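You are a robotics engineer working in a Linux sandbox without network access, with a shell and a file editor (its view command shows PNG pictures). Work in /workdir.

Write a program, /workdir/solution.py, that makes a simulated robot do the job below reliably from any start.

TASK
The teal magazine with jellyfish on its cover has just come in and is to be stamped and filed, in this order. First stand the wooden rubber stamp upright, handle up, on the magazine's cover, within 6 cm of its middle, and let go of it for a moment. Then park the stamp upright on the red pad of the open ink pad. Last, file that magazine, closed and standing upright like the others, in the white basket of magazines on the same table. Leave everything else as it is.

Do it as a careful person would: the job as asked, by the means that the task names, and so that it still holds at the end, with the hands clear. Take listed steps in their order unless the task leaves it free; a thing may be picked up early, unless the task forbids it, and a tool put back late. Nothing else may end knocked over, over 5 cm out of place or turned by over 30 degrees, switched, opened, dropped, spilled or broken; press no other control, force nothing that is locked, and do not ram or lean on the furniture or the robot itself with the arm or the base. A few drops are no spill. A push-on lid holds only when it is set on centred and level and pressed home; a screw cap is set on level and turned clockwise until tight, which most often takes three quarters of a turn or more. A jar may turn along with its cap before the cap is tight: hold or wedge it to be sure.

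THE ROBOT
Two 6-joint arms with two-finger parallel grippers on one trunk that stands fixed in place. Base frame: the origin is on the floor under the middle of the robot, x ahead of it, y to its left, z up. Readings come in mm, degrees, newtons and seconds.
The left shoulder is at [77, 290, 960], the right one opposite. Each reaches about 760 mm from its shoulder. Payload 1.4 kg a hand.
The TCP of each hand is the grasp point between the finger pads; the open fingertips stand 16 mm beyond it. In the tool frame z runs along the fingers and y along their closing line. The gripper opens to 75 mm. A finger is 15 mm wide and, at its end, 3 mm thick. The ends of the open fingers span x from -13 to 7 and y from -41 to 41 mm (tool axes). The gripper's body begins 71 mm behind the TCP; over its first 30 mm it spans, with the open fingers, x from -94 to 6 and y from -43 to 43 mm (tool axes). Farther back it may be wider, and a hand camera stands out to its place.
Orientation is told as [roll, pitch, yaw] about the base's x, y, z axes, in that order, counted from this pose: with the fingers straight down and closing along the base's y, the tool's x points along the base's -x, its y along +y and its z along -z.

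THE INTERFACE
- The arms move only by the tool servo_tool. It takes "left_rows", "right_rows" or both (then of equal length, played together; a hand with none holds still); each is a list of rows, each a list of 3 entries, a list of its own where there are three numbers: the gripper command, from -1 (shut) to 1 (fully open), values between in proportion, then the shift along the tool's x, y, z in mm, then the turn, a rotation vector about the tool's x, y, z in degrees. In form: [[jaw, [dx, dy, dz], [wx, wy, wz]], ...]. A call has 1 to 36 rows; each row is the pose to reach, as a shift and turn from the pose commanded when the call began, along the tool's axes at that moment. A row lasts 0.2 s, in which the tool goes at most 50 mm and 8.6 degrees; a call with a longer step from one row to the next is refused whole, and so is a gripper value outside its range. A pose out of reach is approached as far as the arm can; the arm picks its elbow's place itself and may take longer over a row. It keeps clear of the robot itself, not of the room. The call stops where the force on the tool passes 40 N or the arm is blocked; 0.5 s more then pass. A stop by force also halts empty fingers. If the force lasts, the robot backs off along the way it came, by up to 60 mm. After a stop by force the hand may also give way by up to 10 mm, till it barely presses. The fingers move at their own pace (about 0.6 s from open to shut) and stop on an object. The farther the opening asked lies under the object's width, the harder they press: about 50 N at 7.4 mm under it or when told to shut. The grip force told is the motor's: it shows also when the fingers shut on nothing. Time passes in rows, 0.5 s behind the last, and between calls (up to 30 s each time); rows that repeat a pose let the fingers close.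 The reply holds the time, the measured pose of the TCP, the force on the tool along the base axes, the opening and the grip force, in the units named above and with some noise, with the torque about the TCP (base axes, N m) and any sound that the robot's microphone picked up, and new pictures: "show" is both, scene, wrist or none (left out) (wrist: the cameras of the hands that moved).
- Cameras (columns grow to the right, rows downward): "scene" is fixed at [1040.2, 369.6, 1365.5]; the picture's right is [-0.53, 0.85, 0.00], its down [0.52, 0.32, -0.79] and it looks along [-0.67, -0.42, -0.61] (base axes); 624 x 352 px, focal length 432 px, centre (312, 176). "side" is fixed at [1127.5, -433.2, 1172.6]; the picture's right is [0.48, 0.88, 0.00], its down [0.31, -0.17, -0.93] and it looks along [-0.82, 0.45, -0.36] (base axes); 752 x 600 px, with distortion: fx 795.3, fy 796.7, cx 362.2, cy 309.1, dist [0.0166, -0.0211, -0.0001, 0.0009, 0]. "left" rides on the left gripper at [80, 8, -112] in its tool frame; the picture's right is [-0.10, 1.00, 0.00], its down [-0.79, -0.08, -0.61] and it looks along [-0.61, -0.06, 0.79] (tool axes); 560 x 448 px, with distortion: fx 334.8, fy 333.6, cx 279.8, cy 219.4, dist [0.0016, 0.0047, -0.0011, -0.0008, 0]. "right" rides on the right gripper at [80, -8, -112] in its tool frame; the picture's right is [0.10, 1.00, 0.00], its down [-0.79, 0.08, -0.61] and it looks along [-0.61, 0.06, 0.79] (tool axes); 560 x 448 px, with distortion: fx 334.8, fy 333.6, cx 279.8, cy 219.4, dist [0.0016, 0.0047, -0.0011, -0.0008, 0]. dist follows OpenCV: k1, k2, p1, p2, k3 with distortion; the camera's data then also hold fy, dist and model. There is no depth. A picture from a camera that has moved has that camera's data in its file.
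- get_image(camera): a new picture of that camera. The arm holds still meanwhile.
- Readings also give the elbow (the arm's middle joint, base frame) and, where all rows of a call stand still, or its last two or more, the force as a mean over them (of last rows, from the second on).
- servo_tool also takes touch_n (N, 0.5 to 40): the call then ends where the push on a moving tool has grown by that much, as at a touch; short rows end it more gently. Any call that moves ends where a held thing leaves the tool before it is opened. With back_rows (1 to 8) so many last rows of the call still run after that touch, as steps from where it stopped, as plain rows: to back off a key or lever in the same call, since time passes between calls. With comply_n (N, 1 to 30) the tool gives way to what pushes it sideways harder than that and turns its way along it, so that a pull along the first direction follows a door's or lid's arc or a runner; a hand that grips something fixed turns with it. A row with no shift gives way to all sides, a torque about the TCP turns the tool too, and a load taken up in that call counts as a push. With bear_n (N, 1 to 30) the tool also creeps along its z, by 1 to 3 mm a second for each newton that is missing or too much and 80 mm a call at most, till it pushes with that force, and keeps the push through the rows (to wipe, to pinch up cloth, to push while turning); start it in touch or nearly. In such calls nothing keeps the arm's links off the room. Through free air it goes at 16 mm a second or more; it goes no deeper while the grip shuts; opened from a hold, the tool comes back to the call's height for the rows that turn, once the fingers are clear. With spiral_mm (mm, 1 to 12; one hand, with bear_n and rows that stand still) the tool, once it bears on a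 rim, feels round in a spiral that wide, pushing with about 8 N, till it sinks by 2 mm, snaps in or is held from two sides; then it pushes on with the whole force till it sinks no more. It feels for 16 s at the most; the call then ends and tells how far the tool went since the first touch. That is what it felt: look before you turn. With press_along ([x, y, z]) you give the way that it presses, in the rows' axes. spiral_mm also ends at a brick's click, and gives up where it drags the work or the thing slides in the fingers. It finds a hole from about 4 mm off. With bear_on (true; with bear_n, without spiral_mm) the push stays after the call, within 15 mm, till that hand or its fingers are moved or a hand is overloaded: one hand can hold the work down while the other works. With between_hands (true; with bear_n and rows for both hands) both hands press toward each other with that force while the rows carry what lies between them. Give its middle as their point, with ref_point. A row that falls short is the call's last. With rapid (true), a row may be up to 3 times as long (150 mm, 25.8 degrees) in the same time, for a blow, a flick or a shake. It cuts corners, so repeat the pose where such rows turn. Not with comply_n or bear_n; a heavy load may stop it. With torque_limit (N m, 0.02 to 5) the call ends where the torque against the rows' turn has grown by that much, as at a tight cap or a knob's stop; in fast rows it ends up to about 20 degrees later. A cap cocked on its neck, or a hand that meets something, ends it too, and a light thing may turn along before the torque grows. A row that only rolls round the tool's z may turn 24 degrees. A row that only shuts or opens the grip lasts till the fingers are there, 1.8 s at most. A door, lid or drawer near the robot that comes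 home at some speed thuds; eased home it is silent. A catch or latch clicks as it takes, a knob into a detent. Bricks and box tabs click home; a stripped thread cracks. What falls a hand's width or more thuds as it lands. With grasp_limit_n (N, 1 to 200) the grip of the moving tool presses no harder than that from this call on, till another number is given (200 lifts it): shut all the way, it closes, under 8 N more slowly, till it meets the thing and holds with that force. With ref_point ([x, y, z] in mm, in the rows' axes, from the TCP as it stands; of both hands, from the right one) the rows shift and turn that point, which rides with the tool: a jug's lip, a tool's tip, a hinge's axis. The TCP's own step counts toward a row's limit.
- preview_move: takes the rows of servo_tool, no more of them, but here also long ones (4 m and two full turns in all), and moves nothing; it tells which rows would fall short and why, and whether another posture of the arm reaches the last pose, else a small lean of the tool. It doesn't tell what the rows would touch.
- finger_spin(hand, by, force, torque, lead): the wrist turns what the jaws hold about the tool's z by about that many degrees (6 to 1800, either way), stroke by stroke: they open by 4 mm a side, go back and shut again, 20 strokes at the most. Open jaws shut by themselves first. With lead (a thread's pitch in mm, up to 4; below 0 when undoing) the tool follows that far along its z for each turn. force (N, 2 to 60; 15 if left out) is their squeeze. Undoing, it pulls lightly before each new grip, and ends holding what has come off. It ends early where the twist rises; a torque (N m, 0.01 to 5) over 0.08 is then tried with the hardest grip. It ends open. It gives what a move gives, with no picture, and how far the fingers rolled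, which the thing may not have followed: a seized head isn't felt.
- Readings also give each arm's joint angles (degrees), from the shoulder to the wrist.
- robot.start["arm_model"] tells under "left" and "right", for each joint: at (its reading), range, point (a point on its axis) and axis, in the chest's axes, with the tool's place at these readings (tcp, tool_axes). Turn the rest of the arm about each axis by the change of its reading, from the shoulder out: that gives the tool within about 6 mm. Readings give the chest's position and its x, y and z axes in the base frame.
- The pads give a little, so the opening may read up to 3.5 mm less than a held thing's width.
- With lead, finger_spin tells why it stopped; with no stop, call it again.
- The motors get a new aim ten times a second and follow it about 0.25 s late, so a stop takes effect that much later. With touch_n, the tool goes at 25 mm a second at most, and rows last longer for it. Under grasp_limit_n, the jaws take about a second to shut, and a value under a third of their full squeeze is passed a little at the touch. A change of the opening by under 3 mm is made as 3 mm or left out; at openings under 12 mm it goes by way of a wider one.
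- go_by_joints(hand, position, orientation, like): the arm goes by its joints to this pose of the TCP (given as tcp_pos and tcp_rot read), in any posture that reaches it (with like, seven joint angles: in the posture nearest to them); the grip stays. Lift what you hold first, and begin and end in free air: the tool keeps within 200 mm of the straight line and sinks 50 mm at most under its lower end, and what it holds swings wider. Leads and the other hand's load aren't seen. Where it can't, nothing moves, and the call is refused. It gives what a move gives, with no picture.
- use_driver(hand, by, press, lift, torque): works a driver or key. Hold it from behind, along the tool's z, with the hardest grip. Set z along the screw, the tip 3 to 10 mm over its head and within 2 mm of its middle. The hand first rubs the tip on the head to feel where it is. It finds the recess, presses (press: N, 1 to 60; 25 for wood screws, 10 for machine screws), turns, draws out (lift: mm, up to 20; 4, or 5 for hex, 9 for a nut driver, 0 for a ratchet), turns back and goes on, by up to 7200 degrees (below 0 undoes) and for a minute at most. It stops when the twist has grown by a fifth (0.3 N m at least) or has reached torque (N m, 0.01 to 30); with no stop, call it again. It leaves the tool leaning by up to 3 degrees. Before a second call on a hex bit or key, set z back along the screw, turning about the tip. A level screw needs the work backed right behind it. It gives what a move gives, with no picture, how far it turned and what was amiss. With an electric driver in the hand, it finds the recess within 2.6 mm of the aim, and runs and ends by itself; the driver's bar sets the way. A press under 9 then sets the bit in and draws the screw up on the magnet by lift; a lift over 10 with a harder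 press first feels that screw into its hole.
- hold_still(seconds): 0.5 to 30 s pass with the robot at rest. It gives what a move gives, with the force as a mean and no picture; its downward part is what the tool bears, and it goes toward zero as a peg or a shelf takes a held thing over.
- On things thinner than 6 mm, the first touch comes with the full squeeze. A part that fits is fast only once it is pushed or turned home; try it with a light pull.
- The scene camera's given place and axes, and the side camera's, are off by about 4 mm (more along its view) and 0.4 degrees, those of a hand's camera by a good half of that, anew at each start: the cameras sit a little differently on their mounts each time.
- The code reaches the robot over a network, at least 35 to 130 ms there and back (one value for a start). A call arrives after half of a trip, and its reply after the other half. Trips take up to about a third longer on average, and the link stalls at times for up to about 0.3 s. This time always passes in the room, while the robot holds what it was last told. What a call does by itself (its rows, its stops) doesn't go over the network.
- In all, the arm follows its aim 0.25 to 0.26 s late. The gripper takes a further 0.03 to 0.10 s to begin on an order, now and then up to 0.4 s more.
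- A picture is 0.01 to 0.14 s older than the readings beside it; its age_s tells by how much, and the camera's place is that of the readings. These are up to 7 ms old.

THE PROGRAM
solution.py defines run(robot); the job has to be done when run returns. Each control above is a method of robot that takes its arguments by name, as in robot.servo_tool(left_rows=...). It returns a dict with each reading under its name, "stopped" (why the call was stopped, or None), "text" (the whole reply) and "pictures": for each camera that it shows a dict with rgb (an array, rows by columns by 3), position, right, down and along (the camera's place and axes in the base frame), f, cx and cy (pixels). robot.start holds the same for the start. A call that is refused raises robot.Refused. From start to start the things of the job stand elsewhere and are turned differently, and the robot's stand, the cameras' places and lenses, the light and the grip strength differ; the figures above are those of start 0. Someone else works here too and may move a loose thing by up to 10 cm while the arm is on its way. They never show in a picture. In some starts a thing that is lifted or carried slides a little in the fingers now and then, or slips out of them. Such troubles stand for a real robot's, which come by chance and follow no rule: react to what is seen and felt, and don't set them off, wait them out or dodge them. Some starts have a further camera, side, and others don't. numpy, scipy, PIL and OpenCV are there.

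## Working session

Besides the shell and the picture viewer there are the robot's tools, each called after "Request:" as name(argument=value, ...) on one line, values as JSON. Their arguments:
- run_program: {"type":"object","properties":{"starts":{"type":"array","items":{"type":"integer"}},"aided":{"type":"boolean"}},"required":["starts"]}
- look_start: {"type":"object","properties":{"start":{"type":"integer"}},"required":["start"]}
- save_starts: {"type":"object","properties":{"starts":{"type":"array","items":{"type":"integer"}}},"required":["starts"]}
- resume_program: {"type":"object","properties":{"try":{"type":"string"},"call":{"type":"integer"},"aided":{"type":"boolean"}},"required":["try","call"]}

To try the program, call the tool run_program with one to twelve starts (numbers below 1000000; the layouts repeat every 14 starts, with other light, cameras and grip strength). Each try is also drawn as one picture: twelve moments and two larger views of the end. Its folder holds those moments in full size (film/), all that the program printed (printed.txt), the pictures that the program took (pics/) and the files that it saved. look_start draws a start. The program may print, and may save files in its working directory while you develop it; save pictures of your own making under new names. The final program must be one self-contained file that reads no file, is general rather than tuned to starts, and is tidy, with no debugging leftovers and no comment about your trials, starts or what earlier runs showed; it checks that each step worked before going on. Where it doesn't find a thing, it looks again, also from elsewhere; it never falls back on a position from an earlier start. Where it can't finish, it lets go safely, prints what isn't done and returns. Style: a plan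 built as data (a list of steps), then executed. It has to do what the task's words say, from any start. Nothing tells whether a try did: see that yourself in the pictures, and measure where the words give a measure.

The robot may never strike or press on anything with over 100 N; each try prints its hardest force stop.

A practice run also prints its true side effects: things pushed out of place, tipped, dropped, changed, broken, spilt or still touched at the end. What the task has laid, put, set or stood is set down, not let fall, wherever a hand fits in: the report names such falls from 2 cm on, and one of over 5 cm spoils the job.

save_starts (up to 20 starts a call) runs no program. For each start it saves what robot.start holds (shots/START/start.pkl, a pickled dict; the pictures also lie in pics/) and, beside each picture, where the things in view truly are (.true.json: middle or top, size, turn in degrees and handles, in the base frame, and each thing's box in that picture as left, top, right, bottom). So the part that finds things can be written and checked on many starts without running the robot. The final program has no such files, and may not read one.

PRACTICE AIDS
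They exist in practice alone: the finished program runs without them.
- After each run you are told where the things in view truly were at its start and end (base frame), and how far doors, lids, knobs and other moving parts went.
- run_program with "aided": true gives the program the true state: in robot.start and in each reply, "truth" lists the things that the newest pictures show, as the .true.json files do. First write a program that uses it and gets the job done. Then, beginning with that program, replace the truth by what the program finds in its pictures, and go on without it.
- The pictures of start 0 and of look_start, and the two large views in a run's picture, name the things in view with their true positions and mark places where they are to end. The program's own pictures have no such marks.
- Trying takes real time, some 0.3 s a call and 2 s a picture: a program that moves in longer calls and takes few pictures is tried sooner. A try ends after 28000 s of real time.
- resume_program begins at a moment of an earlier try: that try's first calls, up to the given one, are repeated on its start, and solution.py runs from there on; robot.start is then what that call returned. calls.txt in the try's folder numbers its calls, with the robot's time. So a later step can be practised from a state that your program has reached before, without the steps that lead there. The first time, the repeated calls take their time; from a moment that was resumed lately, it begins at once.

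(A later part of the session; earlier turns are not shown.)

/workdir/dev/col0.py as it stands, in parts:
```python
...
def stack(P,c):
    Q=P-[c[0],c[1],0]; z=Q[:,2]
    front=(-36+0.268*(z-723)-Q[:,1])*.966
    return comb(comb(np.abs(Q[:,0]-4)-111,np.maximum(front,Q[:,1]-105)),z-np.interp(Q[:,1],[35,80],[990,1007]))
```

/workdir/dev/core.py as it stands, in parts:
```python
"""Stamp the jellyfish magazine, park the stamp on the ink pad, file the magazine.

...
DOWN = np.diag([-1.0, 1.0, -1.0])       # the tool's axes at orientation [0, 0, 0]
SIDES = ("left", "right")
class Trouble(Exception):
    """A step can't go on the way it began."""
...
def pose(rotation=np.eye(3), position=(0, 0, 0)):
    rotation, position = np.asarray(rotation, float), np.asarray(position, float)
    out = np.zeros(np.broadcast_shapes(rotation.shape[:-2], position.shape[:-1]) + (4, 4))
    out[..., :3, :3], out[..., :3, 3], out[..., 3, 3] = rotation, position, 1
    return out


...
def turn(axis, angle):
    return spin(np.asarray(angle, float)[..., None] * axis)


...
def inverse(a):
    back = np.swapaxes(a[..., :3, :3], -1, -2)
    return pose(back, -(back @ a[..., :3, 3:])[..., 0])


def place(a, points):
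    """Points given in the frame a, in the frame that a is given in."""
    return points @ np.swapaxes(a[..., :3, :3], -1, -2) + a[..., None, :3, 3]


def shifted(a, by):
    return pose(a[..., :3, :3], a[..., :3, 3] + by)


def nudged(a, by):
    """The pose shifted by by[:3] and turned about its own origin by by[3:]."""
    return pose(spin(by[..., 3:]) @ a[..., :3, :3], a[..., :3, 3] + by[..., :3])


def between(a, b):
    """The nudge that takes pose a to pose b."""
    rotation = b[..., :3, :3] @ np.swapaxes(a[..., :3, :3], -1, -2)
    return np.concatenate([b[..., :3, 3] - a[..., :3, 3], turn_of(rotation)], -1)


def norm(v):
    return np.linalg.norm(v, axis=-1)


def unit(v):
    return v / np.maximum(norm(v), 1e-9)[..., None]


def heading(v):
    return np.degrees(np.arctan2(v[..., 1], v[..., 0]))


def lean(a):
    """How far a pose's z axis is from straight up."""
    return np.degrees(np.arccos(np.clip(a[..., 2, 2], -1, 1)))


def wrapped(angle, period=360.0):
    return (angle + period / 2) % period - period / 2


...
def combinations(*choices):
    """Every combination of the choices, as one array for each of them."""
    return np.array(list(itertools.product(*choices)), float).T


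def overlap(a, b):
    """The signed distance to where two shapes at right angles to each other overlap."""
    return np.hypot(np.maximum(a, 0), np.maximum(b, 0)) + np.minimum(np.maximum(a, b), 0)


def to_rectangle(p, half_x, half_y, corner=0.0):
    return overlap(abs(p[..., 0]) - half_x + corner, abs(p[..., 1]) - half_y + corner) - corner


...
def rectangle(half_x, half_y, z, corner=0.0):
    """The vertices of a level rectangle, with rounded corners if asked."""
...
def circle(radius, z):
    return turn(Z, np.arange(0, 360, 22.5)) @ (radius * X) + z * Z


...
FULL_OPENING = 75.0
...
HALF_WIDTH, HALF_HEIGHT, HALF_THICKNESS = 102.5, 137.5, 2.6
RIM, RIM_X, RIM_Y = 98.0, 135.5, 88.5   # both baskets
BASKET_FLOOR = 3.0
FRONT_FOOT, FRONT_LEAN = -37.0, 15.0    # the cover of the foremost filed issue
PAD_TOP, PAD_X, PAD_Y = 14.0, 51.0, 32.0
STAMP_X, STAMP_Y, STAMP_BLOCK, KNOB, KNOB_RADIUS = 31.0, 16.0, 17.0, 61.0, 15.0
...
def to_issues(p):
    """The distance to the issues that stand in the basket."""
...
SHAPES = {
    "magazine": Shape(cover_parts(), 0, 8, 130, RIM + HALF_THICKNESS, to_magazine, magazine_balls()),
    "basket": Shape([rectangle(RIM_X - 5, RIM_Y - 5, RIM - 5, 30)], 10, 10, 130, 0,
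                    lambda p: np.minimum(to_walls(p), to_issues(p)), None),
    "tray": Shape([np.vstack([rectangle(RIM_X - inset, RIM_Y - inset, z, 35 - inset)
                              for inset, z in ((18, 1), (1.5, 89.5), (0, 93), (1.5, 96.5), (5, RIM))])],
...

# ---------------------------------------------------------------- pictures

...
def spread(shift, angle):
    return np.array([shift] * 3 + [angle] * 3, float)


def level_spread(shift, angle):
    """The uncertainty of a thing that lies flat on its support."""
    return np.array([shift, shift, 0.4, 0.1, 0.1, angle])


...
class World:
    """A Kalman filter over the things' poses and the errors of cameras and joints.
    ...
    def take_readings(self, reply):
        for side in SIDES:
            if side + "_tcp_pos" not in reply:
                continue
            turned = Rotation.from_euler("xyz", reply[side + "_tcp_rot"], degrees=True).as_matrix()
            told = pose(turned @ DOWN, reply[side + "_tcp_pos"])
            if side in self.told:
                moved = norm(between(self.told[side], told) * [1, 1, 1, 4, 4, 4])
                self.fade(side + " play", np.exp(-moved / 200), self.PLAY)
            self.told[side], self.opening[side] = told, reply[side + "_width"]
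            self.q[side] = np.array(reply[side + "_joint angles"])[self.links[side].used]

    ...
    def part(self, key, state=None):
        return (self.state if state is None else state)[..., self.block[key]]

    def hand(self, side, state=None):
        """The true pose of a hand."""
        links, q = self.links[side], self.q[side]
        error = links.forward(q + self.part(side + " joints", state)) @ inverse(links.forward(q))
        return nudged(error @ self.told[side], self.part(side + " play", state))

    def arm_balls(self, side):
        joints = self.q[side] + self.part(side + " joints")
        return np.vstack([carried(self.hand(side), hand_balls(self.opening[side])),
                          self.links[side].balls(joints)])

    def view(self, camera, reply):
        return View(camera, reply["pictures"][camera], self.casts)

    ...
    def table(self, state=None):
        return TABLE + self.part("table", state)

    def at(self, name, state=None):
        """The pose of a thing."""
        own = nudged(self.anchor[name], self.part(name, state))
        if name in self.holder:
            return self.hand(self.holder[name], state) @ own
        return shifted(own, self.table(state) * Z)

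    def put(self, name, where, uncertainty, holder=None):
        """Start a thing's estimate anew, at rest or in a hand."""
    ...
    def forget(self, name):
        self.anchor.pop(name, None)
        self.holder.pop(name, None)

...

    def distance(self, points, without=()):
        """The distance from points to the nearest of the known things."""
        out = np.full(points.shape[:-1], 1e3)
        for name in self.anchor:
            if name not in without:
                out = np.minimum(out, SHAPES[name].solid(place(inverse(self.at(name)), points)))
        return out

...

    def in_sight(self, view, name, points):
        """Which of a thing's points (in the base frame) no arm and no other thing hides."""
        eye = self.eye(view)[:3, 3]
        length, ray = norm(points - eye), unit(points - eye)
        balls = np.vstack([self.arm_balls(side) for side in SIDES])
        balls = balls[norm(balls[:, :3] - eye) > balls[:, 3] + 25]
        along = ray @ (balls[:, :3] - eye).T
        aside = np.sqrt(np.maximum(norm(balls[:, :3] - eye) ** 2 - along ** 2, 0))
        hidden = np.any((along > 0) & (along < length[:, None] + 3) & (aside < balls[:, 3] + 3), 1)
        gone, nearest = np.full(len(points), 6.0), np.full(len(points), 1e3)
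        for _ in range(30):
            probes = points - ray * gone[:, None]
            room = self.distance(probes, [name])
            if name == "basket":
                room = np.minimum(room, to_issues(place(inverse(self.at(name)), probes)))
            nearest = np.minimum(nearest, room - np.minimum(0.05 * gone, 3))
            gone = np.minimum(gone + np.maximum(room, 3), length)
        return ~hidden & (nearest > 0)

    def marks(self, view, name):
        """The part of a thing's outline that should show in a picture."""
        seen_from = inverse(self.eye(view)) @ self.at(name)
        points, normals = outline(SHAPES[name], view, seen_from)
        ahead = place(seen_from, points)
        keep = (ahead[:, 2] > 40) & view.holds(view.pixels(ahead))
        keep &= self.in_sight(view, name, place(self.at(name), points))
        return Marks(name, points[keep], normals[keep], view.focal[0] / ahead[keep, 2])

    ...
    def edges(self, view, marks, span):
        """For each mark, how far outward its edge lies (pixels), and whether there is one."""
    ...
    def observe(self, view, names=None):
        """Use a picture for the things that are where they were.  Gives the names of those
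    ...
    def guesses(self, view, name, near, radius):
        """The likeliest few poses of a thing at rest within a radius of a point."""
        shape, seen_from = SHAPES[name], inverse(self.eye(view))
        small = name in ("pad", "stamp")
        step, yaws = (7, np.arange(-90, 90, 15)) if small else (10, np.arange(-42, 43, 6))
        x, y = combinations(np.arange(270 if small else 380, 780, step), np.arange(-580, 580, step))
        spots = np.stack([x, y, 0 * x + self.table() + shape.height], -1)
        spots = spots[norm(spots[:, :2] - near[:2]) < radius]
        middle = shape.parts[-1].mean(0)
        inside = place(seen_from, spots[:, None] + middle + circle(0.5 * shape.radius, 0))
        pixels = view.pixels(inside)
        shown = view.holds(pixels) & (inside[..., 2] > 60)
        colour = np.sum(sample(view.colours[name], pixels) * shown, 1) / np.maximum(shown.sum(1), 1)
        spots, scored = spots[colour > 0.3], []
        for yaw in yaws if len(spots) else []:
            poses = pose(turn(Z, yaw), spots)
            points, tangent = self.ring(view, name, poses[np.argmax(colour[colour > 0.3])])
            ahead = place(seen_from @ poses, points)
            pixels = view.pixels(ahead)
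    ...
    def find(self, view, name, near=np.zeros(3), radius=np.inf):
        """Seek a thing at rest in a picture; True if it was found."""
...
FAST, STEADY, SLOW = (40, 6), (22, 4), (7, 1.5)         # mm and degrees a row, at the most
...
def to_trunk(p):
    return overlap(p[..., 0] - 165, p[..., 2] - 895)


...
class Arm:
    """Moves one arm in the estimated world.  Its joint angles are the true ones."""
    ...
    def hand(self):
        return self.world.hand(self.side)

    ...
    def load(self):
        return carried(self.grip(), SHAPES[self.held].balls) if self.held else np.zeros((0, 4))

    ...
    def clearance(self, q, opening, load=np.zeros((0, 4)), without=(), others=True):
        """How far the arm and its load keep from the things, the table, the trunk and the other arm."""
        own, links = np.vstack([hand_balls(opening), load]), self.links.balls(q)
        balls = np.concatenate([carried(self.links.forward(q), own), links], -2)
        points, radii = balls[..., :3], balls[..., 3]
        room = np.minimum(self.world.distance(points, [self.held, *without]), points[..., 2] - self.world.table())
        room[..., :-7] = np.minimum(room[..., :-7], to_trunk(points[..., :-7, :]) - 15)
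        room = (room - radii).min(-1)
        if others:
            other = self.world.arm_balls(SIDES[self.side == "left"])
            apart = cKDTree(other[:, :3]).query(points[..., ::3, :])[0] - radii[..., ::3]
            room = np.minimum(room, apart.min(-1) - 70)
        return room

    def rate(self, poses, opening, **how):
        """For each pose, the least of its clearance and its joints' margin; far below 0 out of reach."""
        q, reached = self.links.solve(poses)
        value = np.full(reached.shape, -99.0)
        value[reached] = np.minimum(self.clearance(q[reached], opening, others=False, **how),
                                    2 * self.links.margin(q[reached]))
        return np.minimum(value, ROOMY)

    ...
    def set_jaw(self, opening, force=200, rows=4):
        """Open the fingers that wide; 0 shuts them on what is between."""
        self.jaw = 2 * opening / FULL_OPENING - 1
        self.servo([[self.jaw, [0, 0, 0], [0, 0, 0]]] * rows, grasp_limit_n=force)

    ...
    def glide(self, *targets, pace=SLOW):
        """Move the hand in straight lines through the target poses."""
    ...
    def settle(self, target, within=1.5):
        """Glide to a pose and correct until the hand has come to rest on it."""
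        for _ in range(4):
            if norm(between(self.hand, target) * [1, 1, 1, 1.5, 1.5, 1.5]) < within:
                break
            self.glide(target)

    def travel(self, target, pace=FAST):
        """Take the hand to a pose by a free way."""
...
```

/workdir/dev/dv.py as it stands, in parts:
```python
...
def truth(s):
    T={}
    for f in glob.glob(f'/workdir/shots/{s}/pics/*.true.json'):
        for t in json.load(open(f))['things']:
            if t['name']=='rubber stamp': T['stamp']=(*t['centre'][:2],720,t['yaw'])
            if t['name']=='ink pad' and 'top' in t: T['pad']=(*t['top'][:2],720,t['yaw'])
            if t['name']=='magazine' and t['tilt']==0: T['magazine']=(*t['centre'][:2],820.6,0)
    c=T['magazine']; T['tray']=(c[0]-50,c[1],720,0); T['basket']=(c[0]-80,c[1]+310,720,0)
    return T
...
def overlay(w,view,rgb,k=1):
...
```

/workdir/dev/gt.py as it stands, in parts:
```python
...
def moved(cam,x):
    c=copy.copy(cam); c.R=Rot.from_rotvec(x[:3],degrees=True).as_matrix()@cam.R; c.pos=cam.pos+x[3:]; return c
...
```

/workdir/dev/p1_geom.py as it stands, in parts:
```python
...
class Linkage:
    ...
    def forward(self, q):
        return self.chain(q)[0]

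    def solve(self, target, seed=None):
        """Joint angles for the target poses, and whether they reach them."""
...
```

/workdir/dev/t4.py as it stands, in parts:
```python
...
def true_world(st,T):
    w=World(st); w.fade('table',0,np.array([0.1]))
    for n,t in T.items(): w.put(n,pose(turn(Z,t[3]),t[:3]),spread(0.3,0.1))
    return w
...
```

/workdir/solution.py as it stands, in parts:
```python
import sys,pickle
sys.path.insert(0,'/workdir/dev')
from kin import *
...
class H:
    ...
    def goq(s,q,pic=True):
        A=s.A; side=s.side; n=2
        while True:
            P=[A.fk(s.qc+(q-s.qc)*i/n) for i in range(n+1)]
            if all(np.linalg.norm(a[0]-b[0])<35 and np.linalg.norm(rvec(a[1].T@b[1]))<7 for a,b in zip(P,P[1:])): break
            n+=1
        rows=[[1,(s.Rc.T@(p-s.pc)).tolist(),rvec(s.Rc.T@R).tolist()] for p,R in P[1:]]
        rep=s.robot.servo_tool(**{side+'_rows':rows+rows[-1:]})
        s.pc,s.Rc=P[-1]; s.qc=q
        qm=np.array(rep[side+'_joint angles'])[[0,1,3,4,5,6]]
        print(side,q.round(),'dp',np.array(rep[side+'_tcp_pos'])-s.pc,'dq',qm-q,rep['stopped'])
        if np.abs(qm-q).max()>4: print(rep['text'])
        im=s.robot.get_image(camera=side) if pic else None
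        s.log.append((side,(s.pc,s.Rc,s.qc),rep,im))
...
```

```bash
cd /workdir/dev; export OPENBLAS_NUM_THREADS=1
python3 - <<'E'
s=open('p4_motion.py').read()
s=s.replace("overlap(p[..., 0] - 165, p[..., 2] - 895)","overlap(p[..., 0] - 170, p[..., 2] - 860)").replace("to_trunk(points[..., :-7, :]) - 15)","to_trunk(points[..., :-7, :]) - 10)")
open('p4_motion.py','w').write(s)
s=open('p3_vision.py').read()
s=s.replace('''    def distance(self, points, without=()):''','''    def allow_slip(self, name, uncertainty):
        """A held thing may have slid, and turned about the TCP, by this much along the tool's axes."""
        own = nudged(self.anchor[name], self.part(name))
        twists = np.eye(6)
        twists[3:, :3] = np.radians(np.cross(np.eye(3), own[:3, 3]))
        self.cov[self.block[name], self.block[name]] += twists.T @ np.diag(uncertainty ** 2) @ twists

    def support(self, points):
        """The height of the surface that a small thing would stand on at these points."""
        height = np.zeros(points.shape[:-1]) + self.table()
        for name, half_x, half_y, top in SURFACES:
            if name in self.anchor and name not in self.holder and lean(self.at(name)) < 10:
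                inside = to_rectangle(place(inverse(self.at(name)), points), half_x, half_y) < 0
                height = np.where(inside, self.at(name)[2, 3] + top, height)
        return height

    def distance(self, points, without=()):''')
s=s.replace('''        spots = spots[norm(spots[:, :2] - near[:2]) < radius]
''','''        spots = spots[norm(spots[:, :2] - near[:2]) < radius]
        if name == "stamp":
            spots[:, 2] = self.support(spots)
''')
a=s.index('    def in_sight(self'); b=s.index('    def marks(self')
s=s[:a]+'''    def unscreened(self, eyes, name, points):
        """Which of a thing's points (in the base frame) no other thing hides from the eyes."""
        length, ray = norm(points - eyes), unit(points - eyes)
        gone, nearest = np.full(length.shape, 6.0), np.full(length.shape, 1e3)
        for _ in range(30):
            probes = points - ray * gone[..., None]
            room = self.distance(probes, [name])
            if name == "basket":
                room = np.minimum(room, to_issues(place(inverse(self.at(name)), probes)))
            nearest = np.minimum(nearest, room - np.minimum(0.05 * gone, 3))
            gone = np.minimum(gone + np.maximum(room, 3), length)
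        return nearest > 0

    def in_sight(self, view, name, points):
        """Which of a thing's points (in the base frame) no arm and no other thing hides."""
        eye = self.eye(view)[:3, 3]
        balls = np.vstack([self.arm_balls(side) for side in SIDES]) - [*eye, 0]
        balls = balls[norm(balls[:, :3]) > balls[:, 3] + 25]
        along = unit(points - eye) @ balls[:, :3].T
        aside = np.sqrt(np.maximum(norm(balls[:, :3]) ** 2 - along ** 2, 0))
        hidden = (along > 0) & (along < norm(points - eye)[:, None] + 3) & (aside < balls[:, 3] + 3)
        return ~hidden.any(1) & self.unscreened(eye, name, points)

'''+s[b:]
open('p3_vision.py','w').write(s)
s=open('p2_things.py').read()
s=s.rstrip()+'''
SURFACES = [("tray", RIM_X - 20, RIM_Y - 20, BASKET_FLOOR), ("pad", PAD_X, PAD_Y, PAD_TOP),
            ("magazine", HALF_WIDTH, HALF_HEIGHT, HALF_THICKNESS)]


'''
open('p2_things.py','w').write(s)
s=open('p3_vision.py').read(); open('p3_vision.py','w').write(s.lstrip('\n').rstrip()+'\n\n\n')
E
cat > p5_job.py <<'E'
# ---------------------------------------------------------------- the job

def tilted(azimuth, tilt, roll):
    """A hand's rotation: fingers down, leaning out toward the azimuth, rolled about themselves."""
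    return turn(Z, azimuth) @ turn(Y, -np.asarray(tilt)) @ DOWN @ turn(Z, roll)


def backed(hand, by):
    return hand @ pose(position=-by * Z)


REST = {"left": pose(tilted(15, 10, 0), (290, 360, 1090)),
        "right": pose(tilted(-15, 10, 0), (290, -360, 1090))}
LOOKOUTS = [("right", (420, -60)), ("right", (430, -330)), ("left", (450, 130)), ("right", (600, -150))]
KNOB_OPENING, EDGE_OPENING = 46.0, 56.0
EDGE_GRIP = np.transpose([-Y, -Z, X])   # fingers along the magazine's head edge, camera inward
SLIP = {"stamp": np.array([2, 0.5, 2, 2, 6, 2]), "magazine": np.array([4, 0.5, 4, 1.5, 6, 1.5])}


class Job:
    def __init__(self, robot):
        self.robot, self.world = robot, World(robot.start)
        self.arms = {side: Arm(robot, self.world, side) for side in SIDES}

    # -- seeing

    def study(self, view, wanted=()):
        """Update the estimate with a picture; gives the names of the things that it shows."""
        world = self.world
        for name in world.holder:
            world.allow_slip(name, SLIP[name])
        seen, missing = world.observe(view)
        for name in SHAPES:
            if name in seen or name in world.holder:
                continue
            if name in missing or (name in wanted and name in world.anchor):
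                where = world.at(name)[:3, 3], 130
            elif name == "tray" and "magazine" in world.anchor:
                where = world.at("magazine")[:3, 3], 130
            else:
                where = ()
            if (name in missing or name in wanted) and world.find(view, name, *where):
                seen.append(name)
        return seen

    def look(self, camera, *wanted):
        return self.study(self.world.view(camera, self.robot.get_image(camera=camera)), wanted)

    def vantage(self, arm, points, name=None, distances=(220, 300, 380)):
        """A pose, not the present one, from which the hand's camera has a good view of the points."""
        azimuth, tilt, roll, distance = combinations(range(-60, 91, 15), range(0, 76, 15), (-45, 0, 45), distances)
        mount, rotation = self.world.mount[arm.side], tilted(azimuth, tilt, roll)
        sight = mount[:3, 3] + distance[:, None] * (mount[:3, :3] @ unit(np.array([0, -0.3, 1])))
        hands = pose(rotation, points.mean(0) - (rotation @ sight[..., None])[..., 0])
        value = arm.rate(hands, FULL_OPENING, others=True)
        hands, value, distance = (a[value > 10] for a in (hands, value, distance))
        if not len(hands):
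            raise Trouble("the %s hand has no place to look from" % arm.side)
        ahead = place(inverse(hands @ mount), points)
        across, down = np.moveaxis(ahead[..., :2] / np.maximum(ahead[..., 2:], 1), -1, 0)
        shown = (abs(across) < 0.75) & (down > -0.6) & (down < np.where(abs(across) < 0.2, 0.2, -0.15))
        shown &= self.world.unscreened((hands @ mount)[:, None, :3, 3], name, points)
        away = norm(between(arm.hand, hands) * [1, 1, 1, 3, 3, 3])
        return hands[np.argmax(shown.mean(1) + value / 100 - distance / 2000 - away / 3000 - (away < 80))]

    def visit(self, side, name):
        """Take a hand's camera to where it has a good view of a thing."""
        arm, world = self.arms[side], self.world
        points = place(world.at(name), np.vstack(SHAPES[name].parts))
        arm.travel(self.vantage(arm, points[::1 + len(points) // 24], name))

    def locate(self, name):
        """Have a hand's camera see a thing at rest: where it was, or else wherever it is."""
        for _ in range(2 * (name in self.world.anchor)):
            side = "left" if self.world.at(name)[1, 3] > 180 else "right"
            self.use_only(side)
            self.visit(side, name)
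            if name in self.look(side, name):
                return
        self.world.forget(name)
        self.look("scene", name)
        for side, spot in LOOKOUTS:
            arm = self.use_only(side)
            arm.travel(self.vantage(arm, circle(90, self.world.table()) + [*spot, 0], distances=(330, 400)))
            if name in self.look(side, name):
                return
        raise Trouble("the %s is nowhere to be seen" % name)

    def survey(self):
        """Find all things, with the first pictures and then with a closer look."""
        seen = set()
        for camera in ("scene", "right", "left"):
            shown = self.study(self.world.view(camera, self.robot.start), SHAPES.keys() - self.world.anchor.keys())
            seen.update(shown if camera in SIDES else [])
        for name in SHAPES:
            if name not in seen or name in ("pad", "stamp"):
                self.locate(name)

    # -- the arms

    def rest(self, side):
        arm = self.arms[side]
        if norm(between(arm.hand, REST[side])) > 40:
            arm.travel(REST[side])

    def use_only(self, side):
        """Get the other arm out of the way; gives this one."""
        other = SIDES[side == "left"]
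        if not self.arms[other].held:
            self.rest(other)
        return self.arms[side]

    # -- the stamp

    def spot_on(self, target, arm):
        """Where the stamp's foot is to stand on the magazine or the pad."""
        where = self.world.at(target)
        if target == "pad":
            return where[:3, 3] + PAD_TOP * Z
        nearer = unit((arm.links.points[0] - where[:3, 3]) * [1, 1, 0])
        return where[:3, 3] + 30 * nearer + HALF_THICKNESS * Z

    def rate_knob_grips(self, arm, hands, **how):
        """How good these poses at the knob are, with the ways to them and up from them."""
        value = arm.rate(hands, KNOB_OPENING, **how)
        for other in (backed(hands, 25), backed(hands, 50), shifted(hands, 30 * Z)):
            value[value > 0] = np.minimum(value[value > 0], arm.rate(other[value > 0], KNOB_OPENING, **how))
        return value

    def choose_knob_grip(self, target):
        """The arm, and its hand's pose about the knob, that do best both here and at the target."""
        world, best = self.world, (-99, None, None)
        azimuths = np.arange(-120, 121, 10.0)
        tilt, roll, depth, azimuth = (a.reshape(-1, len(azimuths)) for a in
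                                      combinations(range(15, 56, 5), (0, -20, 20, -40, 40), (0, 5), azimuths))
        grips = pose(tilted(azimuth, tilt, roll)) @ pose(position=depth[..., None] * unit(np.array([0.5, 0, -1])))
        askew = heading(world.at("stamp")[:3, 0]) - heading(world.at(target)[:3, 0]) + azimuths - azimuths[:, None]
        misfit = (target == "pad") * np.maximum(abs(wrapped(askew, 180)) - 8, 0)
        for arm in self.arms.values():
            here, there = (self.rate_knob_grips(arm, shifted(grips, foot + KNOB * Z), without=["stamp"])
                           for foot in (world.at("stamp")[:3, 3], self.spot_on(target, arm)))
            there = (np.minimum(there, 18)[:, None] - misfit).max(-1)
            value = np.minimum(here, there) + 0.1 * (here + there) - abs(roll) / 10 - depth / 4 - tilt / 40
            value += 2 * (arm.side == "right")
            if value.max() > best[0]:
                best = (value.max(), arm, grips.reshape(-1, 4, 4)[np.argmax(value)])
        if best[0] < -3:
            raise Trouble("no grip takes the stamp from its place to the %s" % target)
        return best[1:]

    def close_in(self, arm, name, grasp, ways_back):
        """Bring the hand to a pose at a thing in stages, looking at each: the thing may be moved.
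        grasp() gives that pose by the newest estimate."""
        planned = grasp()
        for back in ways_back:
            if name not in self.look(arm.side, name):
                raise Trouble("the %s is not where it was" % name)
            if norm(between(planned, grasp())) > 15:
                raise Moved("the %s has been moved" % name)
            arm.settle(back(grasp()))

    def take_stamp(self, target):
        world = self.world
        if "stamp" in world.holder:
            return
        arm, grip = self.choose_knob_grip(target)
        self.use_only(arm.side)

        def grasp():
            return shifted(grip, world.at("stamp")[:3, 3] + KNOB * Z)

        arm.travel(backed(grasp(), 50))
        arm.set_jaw(KNOB_OPENING)
        self.close_in(arm, "stamp", grasp, [lambda p: backed(p, 25), lambda p: p, lambda p: p])
        arm.set_jaw(0, force=30, rows=7)
        if not 22 < arm.opening < 34:
            raise Trouble("the fingers did not meet the stamp's knob")
        world.put("stamp", world.at("stamp"), spread(2, 3), arm.side)
        arm.glide(shifted(arm.hand, 35 * Z))
        self.check_hold(arm, arm.side)

    def check_hold(self, arm, *cameras):
        name = arm.held
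        if not any([name in self.look(camera) for camera in cameras]):
            raise Trouble("the %s is not seen in the hand" % name)

    def set_stamp(self, target):
        world = self.world
        arm = self.arms[world.holder["stamp"]]

        def hand_for(yaw, height):
            return pose(turn(Z, yaw), self.spot_on(target, arm) + height * Z) @ inverse(arm.grip())

        yaws = np.arange(0, 360, 4.0)
        value = self.rate_knob_grips(arm, hand_for(yaws, 0))
        misfit = abs(wrapped(yaws - heading(world.at(target)[:3, 0]), 180))
        yaw = yaws[np.argmax(value - (target == "pad") * np.maximum(misfit - 8, 0.2 * misfit))]
        arm.travel(hand_for(yaw, 35), STEADY)
        for height in (12, -1.5):
            self.check_hold(arm, arm.side)
            arm.settle(hand_for(yaw, height), within=2 if height > 0 else 4)
        foot = world.at("stamp")[:3, 3] * [1, 1, 0] + self.spot_on(target, arm) * Z
        world.put("stamp", pose(turn(Z, yaw), foot), level_spread(4, 5))
        arm.set_jaw(KNOB_OPENING + 8, rows=8)
        arm.glide(backed(arm.hand, 50))
        arm.set_jaw(FULL_OPENING)

    def stamp_stands_on(self, target):
        side = min(SIDES, key=lambda s: norm(between(self.world.hand(s), self.world.at("stamp"))[:3]))
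        if "stamp" not in self.look(side, "stamp"):
            self.locate("stamp")
        own = inverse(self.world.at(target)) @ self.world.at("stamp")
        if target == "magazine":
            return norm(own[:2, 3]) < 52 and abs(own[2, 3] - HALF_THICKNESS) < 8
        return to_rectangle(place(own, rectangle(STAMP_X, STAMP_Y, 0)), PAD_X, PAD_Y).max() < 1

    # -- the magazine

    def slot(self, height, leaning=8.0):
        """The magazine's pose before the filed issues, its foot so high over the basket's floor."""
        rotation = turn(X, 90 - leaning)
        foot = [1, FRONT_FOOT - 12 + 0.1 * height, BASKET_FLOOR + height]
        return self.world.at("basket") @ pose(rotation, foot + rotation @ Y * HALF_HEIGHT)

    def tipped(self, angle):
        """The magazine's pose when its spine is raised and it rests on the tray's far rim."""
        lying = self.world.at("magazine")
        rim = place(inverse(lying) @ self.world.at("tray"), np.array([[RIM_X - 5, 0, RIM]]))[0]
        pivot = pose(position=[min(rim[0], HALF_WIDTH), 0, -HALF_THICKNESS])
        return lying @ pivot @ pose(turn(Y, angle)) @ inverse(pivot)

    def choose_edge_grip(self, arm):
        """The hand's pose in the magazine's frame, open and shut, and the angle between the two."""
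        inward, swing, pitch, bank, sink = combinations((30, 40, 50), (0, -10, -20, -30), range(14, 35, 4),
                                                        (0, 6), (0, 5, 10))
        point = np.stack([inward - HALF_WIDTH, 0 * inward + HALF_HEIGHT - 18, 0 * inward], -1)
        shut = pose(turn(Z, swing) @ EDGE_GRIP, point)
        opened = pose(turn(X, bank) @ turn(Y, pitch) @ shut[:, :3, :3], point - sink[:, None] * Z)
        lying = self.world.at("magazine")
        away = -(lying @ shut)[:, :3, 2]
        value = np.min([arm.rate(shifted(lying @ opened, by * away), EDGE_OPENING) for by in (0, 20, 45, 70)]
                       + [arm.rate(hand, 24.0, without=["magazine"]) for hand in
                          (self.tipped(pitch) @ shut, self.slot(0) @ shut, self.slot(125) @ shut)], 0)
        score = np.minimum(value, 12) + value / 10 - pitch / 8 - bank / 4 + inward / 15
        best = np.argmax(score)
        if value[best] < 1:
            raise Trouble("the fingers have no room at the magazine's edge")
        return opened[best], shut[best], pitch[best]

    def take_magazine(self):
        world = self.world
        if "magazine" in world.holder:
            return
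        arm = self.use_only("left")
        for name in ("basket", "magazine"):
            self.visit("left", name)
            if name not in self.look("left", name):
                self.locate(name)
        opened, shut, pitch = self.choose_edge_grip(arm)

        def grasp():
            return world.at("magazine") @ opened

        def back(by):
            return lambda hand: shifted(hand, -by * (world.at("magazine") @ shut)[:3, 2])

        arm.travel(back(70)(grasp()))
        arm.set_jaw(EDGE_OPENING)
        self.close_in(arm, "magazine", grasp, [back(45), back(0)])
        raised = [self.tipped(angle) for angle in (pitch / 2, pitch + 3)]
        arm.set_jaw(0, force=8, rows=3)
        arm.glide(raised[0] @ nudged(opened, between(opened, shut) * [1, 1, 1, 0.5, 0.5, 0.5]), raised[1] @ shut)
        arm.set_jaw(0, rows=5)
        if not 1.5 < arm.opening < 9:
            raise Trouble("the fingers did not meet the magazine")
        world.put("magazine", arm.hand @ inverse(shut), spread(3, 1), arm.side)
        arm.glide(shifted(arm.hand, 50 * Z))
        self.check_hold(arm, "scene")

    def file_magazine(self):
        world, arm, watcher = self.world, self.arms["left"], self.arms["right"]

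        def hand_for(height):
            return self.slot(height) @ inverse(arm.grip())

        arm.travel(hand_for(130), STEADY)
        points = np.vstack([place(self.slot(60), rectangle(HALF_WIDTH, HALF_HEIGHT, 8)),
                            place(world.at("basket"), rectangle(RIM_X, 30, RIM + 5) - 60 * Y)])
        watcher.travel(self.vantage(watcher, points, "magazine", (380, 450, 520)))
        for height in (125, 45, -2):
            self.check_hold(arm, "right", "scene")
            arm.settle(hand_for(height), within=2 if height > 0 else 5)
        arm.set_jaw(22, rows=6)
        world.put("magazine", self.slot(0, FRONT_LEAN + 2), np.array([6, 8, 2, 3, 1, 3]))
        arm.glide(shifted(backed(arm.hand, 50), 25 * Z), pace=SLOW)
        arm.glide(shifted(arm.hand, 40 * Z), pace=STEADY)

    def magazine_is_filed(self):
        if not any(["magazine" in self.look(camera) for camera in ("right", "scene")]):
            return False
        own = inverse(self.world.at("basket")) @ self.world.at("magazine")
        return own[2, 1] > 0.88 and abs(own[0, 3]) < 25 and own[2, 3] < BASKET_FLOOR + HALF_HEIGHT + 10

    def clear_hands(self):
        for side in SIDES:
            self.rest(side)


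class Moved(Trouble):
    """A thing was seen at another place than the one that the step was planned for."""


Step = namedtuple("Step", "goal actions check")
PLAN = [
    Step("find the things", [(Job.survey,)], None),
    Step("stand the stamp on the magazine's cover",
         [(Job.take_stamp, "magazine"), (Job.set_stamp, "magazine")], (Job.stamp_stands_on, "magazine")),
    Step("park the stamp on the ink pad",
         [(Job.take_stamp, "pad"), (Job.set_stamp, "pad")], (Job.stamp_stands_on, "pad")),
    Step("file the magazine in the white basket",
         [(Job.take_magazine,), (Job.file_magazine,)], (Job.magazine_is_filed,)),
    Step("take the hands clear", [(Job.clear_hands,)], None),
]


def run(robot):
    job = Job(robot)
    for step in PLAN:
        for action, *arguments in step.actions:
            action(job, *arguments)
        if step.check:
            print(step.goal, step.check[0](job, *step.check[1:]))
E
python3 - <<'E'
s=open('/workdir/dev/p4_motion.py').read()
s=s.replace('''    def rate(self, poses, opening, **how):''','''    def rate(self, poses, opening, others=False, **how):''').replace("self.clearance(q[reached], opening, others=False, **how)","self.clearance(q[reached], opening, others=others, **how)")
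s=s.replace('''        value = np.full(reached.shape, -99.0)
''','''        value = np.full(reached.shape, -99.0)
        if not reached.any():
            return value
''')
open('/workdir/dev/p4_motion.py','w').write(s)
E
cat > wrap.py <<'E'
# development wrapper: logs calls and observations of dev/core.py
import sys,pickle,time,traceback,os
sys.path.insert(0,'/workdir/dev')
import core
from core import *
import dv
LOG=open('log.txt','w'); OBS=[]; S=dict(call=0,truth={},pics={},t=0,job=None)
def say(*a): print(f"[{S['call']:3d} {S['t']:5.1f}]",*a,file=LOG,flush=True)
def r1(x): return np.round(np.asarray(x,float),1).tolist()
def take_truth(rep):
    S['truth']={}
    for t in rep.get('truth') or []:
        if t['name']=='rubber stamp': S['truth']['stamp']=t
        if t['name']=='ink pad' and 'top' in t: S['truth']['pad']=t
        if t['name']=='magazine' and t.get('centre') and (t['centre'][1]<150 or 'mag' in S and norm(np.array(t['centre'])-S['mag'])<14): S['truth']['magazine']=t
    S['raw']=rep.get('truth')
class Proxy:
    def __init__(s,robot): s._r=robot; s.start=robot.start; s.Refused=robot.Refused; take_truth(robot.start); S['pics'].update(robot.start['pictures'])
    def __getattr__(s,name):
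        def f(**k):
            rep=getattr(s._r,name)(**k); S['call']+=1; S['t']=rep.get('t',S['t'])
            if rep.get('pictures'): S['pics'].update(rep['pictures']); take_truth(rep)
            if name!='get_image':
                side='left' if 'left_rows' in k else 'right'; rows=k.get(side+'_rows',[[0]])
                snd=[l for l in rep['text'].split('\n') if 'sound' in l.lower() or 'heard' in l.lower()]
                say(' ',side[0],len(rows),'rows',r1(rep.get(side+'_tcp_pos',0)),'w',rep.get(side+'_width'),'g',rep.get(side+'_grip_force'),'F',rep.get(side+'_force'),rep['stopped'] or '',*snd)
            return rep
        return f
def patch(cls,name,after=None,show=True):
    old=getattr(cls,name)
    def f(self,*a,**k):
        if show: say(name,*[x for x in a if isinstance(x,str)])
        t0=time.process_time(); r=old(self,*a,**k)
        if after: after(self,r,time.process_time()-t0,*a)
        return r
    setattr(cls,name,f); return f
_study=Job.study
def study(self,view,wanted=()):
    w=self.world; pic=S['pics'][view.camera]
    if 'magazine' in w.anchor: S['mag']=w.at('magazine')[:3,3]
    rec=dict(world=pickle.dumps(w),camera=view.camera,wanted=list(wanted),pic={**pic,'rgb':cv2.imencode('.png',pic['rgb'])[1]},truth=S['raw'],call=S['call'])
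    seen=_study(self,view,wanted); OBS.append(rec); o=[]
    for n in w.anchor:
        m=w.marks(view,n); x=''
        if len(m.points): off,f=w.edges(view,m,3); x=f'{len(f)}/{np.mean(f&(abs(off)<2*np.hypot(.7,.5*m.scale))):.2f}'
        t=S['truth'].get(n); e=''
        if t and n in seen:
            c=place(w.at(n),np.array([[0,0,dict(stamp=39,pad=14,magazine=-1.5)[n]]]))[0]; e=str(np.round(c-np.array(t.get('centre') or t.get('top'))).astype(int).tolist()).replace(' ','')
            if n=='stamp' and (t['tilt'] or lean(w.at(n))>1): e+=f"tilt{lean(w.at(n)):.0f}/{t['tilt']}"
        if x or n in seen: o.append(f"{n[:3]}{'+' if n in seen else '-'}{x}{e}")
    say(f'OBS{len(OBS)-1}',view.camera,' '.join(o))
    cv2.imwrite(f'obs{len(OBS)-1:02d}.jpg',dv.overlay(w,view,pic['rgb']))
    return seen
Job.study=study
for n in ('survey','locate','take_stamp','set_stamp','take_magazine','file_magazine','clear_hands','recover'):
    if hasattr(Job,n): patch(Job,n)
for n in ('choose_knob_grip','choose_edge_grip'):
    patch(Job,n,lambda s,r,dt,*a: say('   ->',*[x.side if isinstance(x,Arm) else (r1(x[:3,3]),r1(x[:3,2]*10),r1(x[:3,1]*10)) if np.ndim(x)==2 else x for x in r],f'{dt:.0f}s'))
patch(Arm,'route',lambda s,r,dt,*a: say('  route',s.side,f'room {s.clearance(r,s.opening,s.load()).min():.0f} {dt:.0f}s'),False)
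patch(Arm,'settle',lambda s,r,dt,t,*a: say('  settled',r1(between(t,s.hand))),False)
def relink(x): return (getattr(Job,x[0].__name__ if x[0].__name__!='f' else None),*x[1:]) if x else x
core.PLAN[:]=[s._replace(actions=[relink(a) for a in s.actions],check=relink(s.check)) for s in core.PLAN]
def _print(*a): say('PRINT',*a); print(*a)
core.print=_print
_ti=Trouble.__init__
Trouble.__init__=lambda s,*a: (say('TROUBLE',*a),_ti(s,*a))[1]
def run(robot):
    try: core.run(Proxy(robot))
    except Exception: say(traceback.format_exc()); print(traceback.format_exc()[-400:])
    finally: pickle.dump(OBS,open('obs.pkl','wb'))
E
cat > build.sh <<'E'
cd /workdir/dev; cat p[0-9]_*.py > core.py; cp wrap.py ../solution.py
E
sh build.sh
cat > t16.py <<'E'
from t4 import *
class R: pass
for s in range(14):
    r=R(); r.start=load(s); T=truth(s); j=Job(r); j.world=w=true_world(r.start,T); j.arms={k:Arm(r,w,k) for k in SIDES}; t0=time.time()
    arm,g=j.choose_knob_grip('magazine'); H=shifted(g,w.at('stamp')[:3,3]+KNOB*Z)
    o=f"{s} {arm.side[0]} tilt {180-lean(g):.0f} az {heading(g[:3,2]):.0f} incl {np.degrees(np.arcsin(g[2,1])):.0f} d {norm(g[:3,3]):.0f} v {j.rate_knob_grips(arm,H[None],without=['stamp'])[0]:.0f} {time.time()-t0:.0f}s"
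    w.forget('stamp'); t0=time.time()
    op,sh,p=j.choose_edge_grip(j.arms['left']); a=j.arms['left']
    print(o,'| mag',op[:3,3],f'swing {heading(sh[:3,2]):.0f} pitch {p}',a.rate(np.array([w.at("magazine")@op,j.slot(0)@sh,j.slot(125)@sh]),EDGE_OPENING),[a.rate(REST[a.side][None],75.)[0] for a in j.arms.values()],f'{time.time()-t0:.0f}s',flush=True)
E
python3 t16.py
```

```text
0 r tilt 30 az 70 incl 0 d 0 v 25 3s | mag [-62.5 119.5   0. ] swing 0 pitch 14.0 [ 7.81 -3.49 25.  ] [np.float64(-99.0), np.float64(-99.0)] 0s
1 r tilt 20 az 0 incl 0 d 5 v 4 3s | mag [-62.5 119.5  -5. ] swing 0 pitch 18.0 [ 7.97 -3.49 25.  ] [np.float64(-99.0), np.float64(-99.0)] 0s
2 r tilt 20 az -40 incl 0 d 0 v 25 3s | mag [-52.5 119.5   0. ] swing 0 pitch 14.0 [ 7.79 -3.9  25.  ] [np.float64(-99.0), np.float64(-99.0)] 0s
3 r tilt 25 az -40 incl 0 d 5 v 21 3s | mag [-62.5 119.5  -5. ] swing 0 pitch 18.0 [ 7.97 -3.49 25.  ] [np.float64(-99.0), np.float64(-99.0)] 0s
4 r tilt 20 az 80 incl 0 d 0 v 25 4s | mag [-62.5 119.5  -5. ] swing 0 pitch 18.0 [ 7.97 -3.49 25.  ] [np.float64(-99.0), np.float64(-99.0)] 0s
5 l tilt 40 az -30 incl 0 d 5 v 14 2s | mag [-62.5 119.5  -5. ] swing 0 pitch 18.0 [ 7.98 -3.49 25.  ] [np.float64(-99.0), np.float64(-99.0)] 0s
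6 r tilt 15 az 120 incl -5 d 0 v 17 3s | mag [-52.5 119.5   0. ] swing 0 pitch 14.0 [ 7.79 -3.9  25.  ] [np.float64(-99.0), np.float64(-99.0)] 0s
7 r tilt 35 az -20 incl 0 d 5 v 19 3s | mag [-62.5 119.5  -5. ] swing 0 pitch 18.0 [ 7.97 -3.49 25.  ] [np.float64(-99.0), np.float64(-99.0)] 0s
8 r tilt 40 az 70 incl 0 d 0 v 25 3s | mag [-52.5 119.5   0. ] swing 0 pitch 18.0 [ 7.  -3.9 25. ] [np.float64(-99.0), np.float64(-99.0)] 0s
9 r tilt 25 az 110 incl 0 d 0 v 25 4s | mag [-52.5 119.5   0. ] swing 0 pitch 18.0 [ 7.  -3.9 25. ] [np.float64(-99.0), np.float64(-99.0)] 0s
10 r tilt 25 az 90 incl 0 d 0 v 11 3s | mag [-52.5 119.5   0. ] swing 0 pitch 14.0 [ 7.79 -3.9  25.  ] [np.float64(-99.0), np.float64(-99.0)] 0s
11 r tilt 35 az 20 incl 0 d 0 v 25 3s | mag [-62.5 119.5  -5. ] swing 0 pitch 18.0 [ 7.98 -3.49 25.  ] [np.float64(-99.0), np.float64(-99.0)] 0s
12 r tilt 35 az 0 incl 0 d 5 v 15 3s | mag [-62.5 119.5  -5. ] swing 0 pitch 18.0 [ 7.98 -3.49 25.  ] [np.float64(-99.0), np.float64(-99.0)] 0s
13 r tilt 25 az 10 incl 0 d 0 v 25 4s | mag [-52.5 119.5   0. ] swing 0 pitch 18.0 [ 7.  -3.9 25. ] [np.float64(-99.0), np.float64(-99.0)] 0s
```

```bash
cd /workdir/dev; export OPENBLAS_NUM_THREADS=1
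python3 - <<'E'
from t4 import *
w=true_world(load(0),truth(0))
for sd in SIDES:
    L=w.links[sd]; print(L.low,L.high,L.axes[0])
    for q in ([-10,0,80,70,90,0],[0,-10,85,55,90,0]):
        H=L.forward(np.array(q,float)); print(sd,H[:3,3],H[:3,2],180-lean(H))
    for t in (20,30,40):
      for p in ((290,360,1060),(310,380,1090),(330,370,1120)):
        sg=1 if sd=='left' else -1; H=pose(tilted(15*sg,t,0),np.array(p)*[1,sg,1]); print(t,p,*L.solve(H),Arm(None,w,sd).rate(H[None],75.)) if sd=='left' else 0
E
```

```text
[-148.  -88.    2.  -88.    2. -118.] [173. 118. 175.  88. 178. 118.] [ 0.  0. -1.]
left [ 387.7   357.84 1095.47] [ 0.49  0.09 -0.87] 30.006039714847844
left [ 410.93  300.03 1153.11] [ 0.77 -0.   -0.64] 50.00603967149766
20 (290, 360, 1060) [-14.57 -13.32  97.62  75.7   90.15   0.41] True [24.59]
20 (310, 380, 1090) [-17.9   -5.66  84.02  81.66  89.01  -2.71] True [12.67]
20 (330, 370, 1120) [-14.49   1.4   69.46  88.    90.17   0.49] False [-99.]
30 (290, 360, 1060) [-14.51 -22.54 106.28  66.27  90.25   0.44] True [25.]
30 (310, 380, 1090) [-18.29 -15.05  94.15  70.95  88.36  -2.84] True [25.]
30 (330, 370, 1120) [-14.43  -8.64  81.61  77.04  90.29   0.51] True [21.93]
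40 (290, 360, 1060) [-14.42 -31.83 115.14  56.7   90.37   0.45] True [25.]
40 (310, 380, 1090) [-18.78 -24.31 104.24  60.14  87.58  -2.89] True [25.]
40 (330, 370, 1120) [-14.35 -18.24  93.15  65.09  90.42   0.51] True [25.]
[-148.  -88.    2.  -88.    2. -118.] [173. 118. 175.  88. 178. 118.] [0. 0. 1.]
right [ 387.52 -357.84 1095.43] [ 0.49 -0.09 -0.87] 29.992879183285083
right [ 410.78 -300.05 1153.09] [ 0.77 -0.   -0.64] 49.99287904081521
```

```bash
cd /workdir/dev; export OPENBLAS_NUM_THREADS=1
python3 - <<'E'
s=open('p5_job.py').read()
s=s.replace('''REST = {"left": pose(tilted(15, 10, 0), (290, 360, 1090)),
        "right": pose(tilted(-15, 10, 0), (290, -360, 1090))}''','''REST = {"left": pose(tilted(20, 30, 0), (310, 390, 1090)),
        "right": pose(tilted(-20, 30, 0), (310, -390, 1090))}''')
open('p5_job.py','w').write(s)
E
sh build.sh
```

```text
(no output)
```

Request:
run_program(starts=[0], aided=true)

```text
start 0: the program ran to its end; ended at 280 s after 106 calls; force stops 0; side effects: none; picture: runs/005_start0/film.png
truly, at the start (base frame, mm): rubber stamp middle [401.0, 120.0, 759.0], turned 18.0 degrees; magazine middle [610.0, -60.0, 819.0], turned 0.0 degrees; ink pad top [470.0, -311.0, 734.0], turned 22.0 degrees; front half of issue thirteen middle [532.0, 251.0, 857.0], turned to -0.0 degrees (shut 0.0, open 178.0); magazine middle [532.0, 254.0, 856.0], turned 0.0 degrees; front half of issue eleven middle [529.0, 274.0, 859.0], turned to -0.0 degrees (shut 0.0, open 178.0); front half of issue twelve middle [537.0, 263.0, 858.0], turned to -0.0 degrees (shut 0.0, open 178.0); magazine middle [529.0, 276.0, 858.0], turned 0.0 degrees; magazine middle [537.0, 265.0, 857.0], turned 0.0 degrees; front half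 of issue ten middle [533.0, 285.0, 860.0], turned to -0.0 degrees (shut 0.0, open 178.0); front half of issue eight middle [527.0, 295.0, 862.0], turned to -0.0 degrees (shut 0.0, open 178.0); magazine middle [533.0, 287.0, 859.0], turned 0.0 degrees; magazine middle [527.0, 298.0, 862.0], turned 0.0 degrees; front half of issue nine middle [532.0, 289.0, 855.0], turned to -0.0 degrees (shut 0.0, open 178.0); front half of issue six middle [526.0, 305.0, 865.0], turned to -0.0 degrees (shut 0.0, open 178.0); magazine middle [532.0, 292.0, 855.0], turned 0.0 degrees
truly, at the end (base frame, mm): rubber stamp middle [467.0, -318.0, 773.0], turned 21.0 degrees; magazine middle [531.0, 243.0, 855.0], turned 0.0 degrees; ink pad top [470.0, -311.0, 734.0], turned 22.0 degrees; magazine middle [526.0, 308.0, 864.0], turned 0.0 degrees; front half of issue six middle [526.0, 306.0, 865.0], turned to -0.0 degrees (shut 0.0, open 178.0); magazine middle [531.0, 332.0, 858.0], turned 0.0 degrees; front half of issue one middle [531.0, 330.0, 858.0], turned to -0.0 degrees (shut 0.0, open 178.0); magazine middle [530.0, 318.0, 860.0], turned 0.0 degrees; front half of issue four middle [530.0, 315.0, 861.0], turned to -0.0 degrees (shut 0.0, open 178.0); magazine middle [527.0, 298.0, 862.0], turned 0.0 degrees; magazine middle [541.0, 328.0, 863.0], turned 0.0 degrees; front half of issue eight middle [527.0, 295.0, 862.0], turned to -0.0 degrees (shut 0.0, open 178.0); magazine middle [531.0, 322.0, 856.0], turned 0.0 degrees; front half of issue two middle [541.0, 325.0, 864.0], turned to -0.0 degrees (shut 0.0, open 178.0); front half of issue three middle [531.0, 319.0, 856.0], turned to -0.0 degrees (shut 0.0, open 178.0); magazine middle [529.0, 311.0, 853.0], turned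 0.0 degrees
truly, parts that move: front half of issue thirteen turns from 0 (shut) to 178 (open) degrees: -0 at the start, -0 to -0 on the way, -0 at the end; front half of issue eleven turns from 0 (shut) to 178 (open) degrees: -0 at the start, -0 to -0 on the way, -0 at the end; front half of issue twelve turns from 0 (shut) to 178 (open) degrees: -0 at the start, -0 to -0 on the way, -0 at the end; front half of issue ten turns from 0 (shut) to 178 (open) degrees: -0 at the start, -0 to -0 on the way, -0 at the end; front half of issue eight turns from 0 (shut) to 178 (open) degrees: -0 at the start, -0 to -0 on the way, -0 at the end; front half of issue nine turns from 0 (shut) to 178 (open) degrees: -0 at the start, -0 to -0 on the way, -0 at the end; front half of issue six turns from 0 (shut) to 178 (open) degrees: -0 at the start, -0 to -0 on the way, -0 at the end; front half of issue one turns from 0 (shut) to 178 (open) degrees: -0 at the start, -0 to -0 on the way, -0 at the end
stand the stamp on the magazine's cover True
park the stamp on the ink pad True
file the magazine in the white basket True
```

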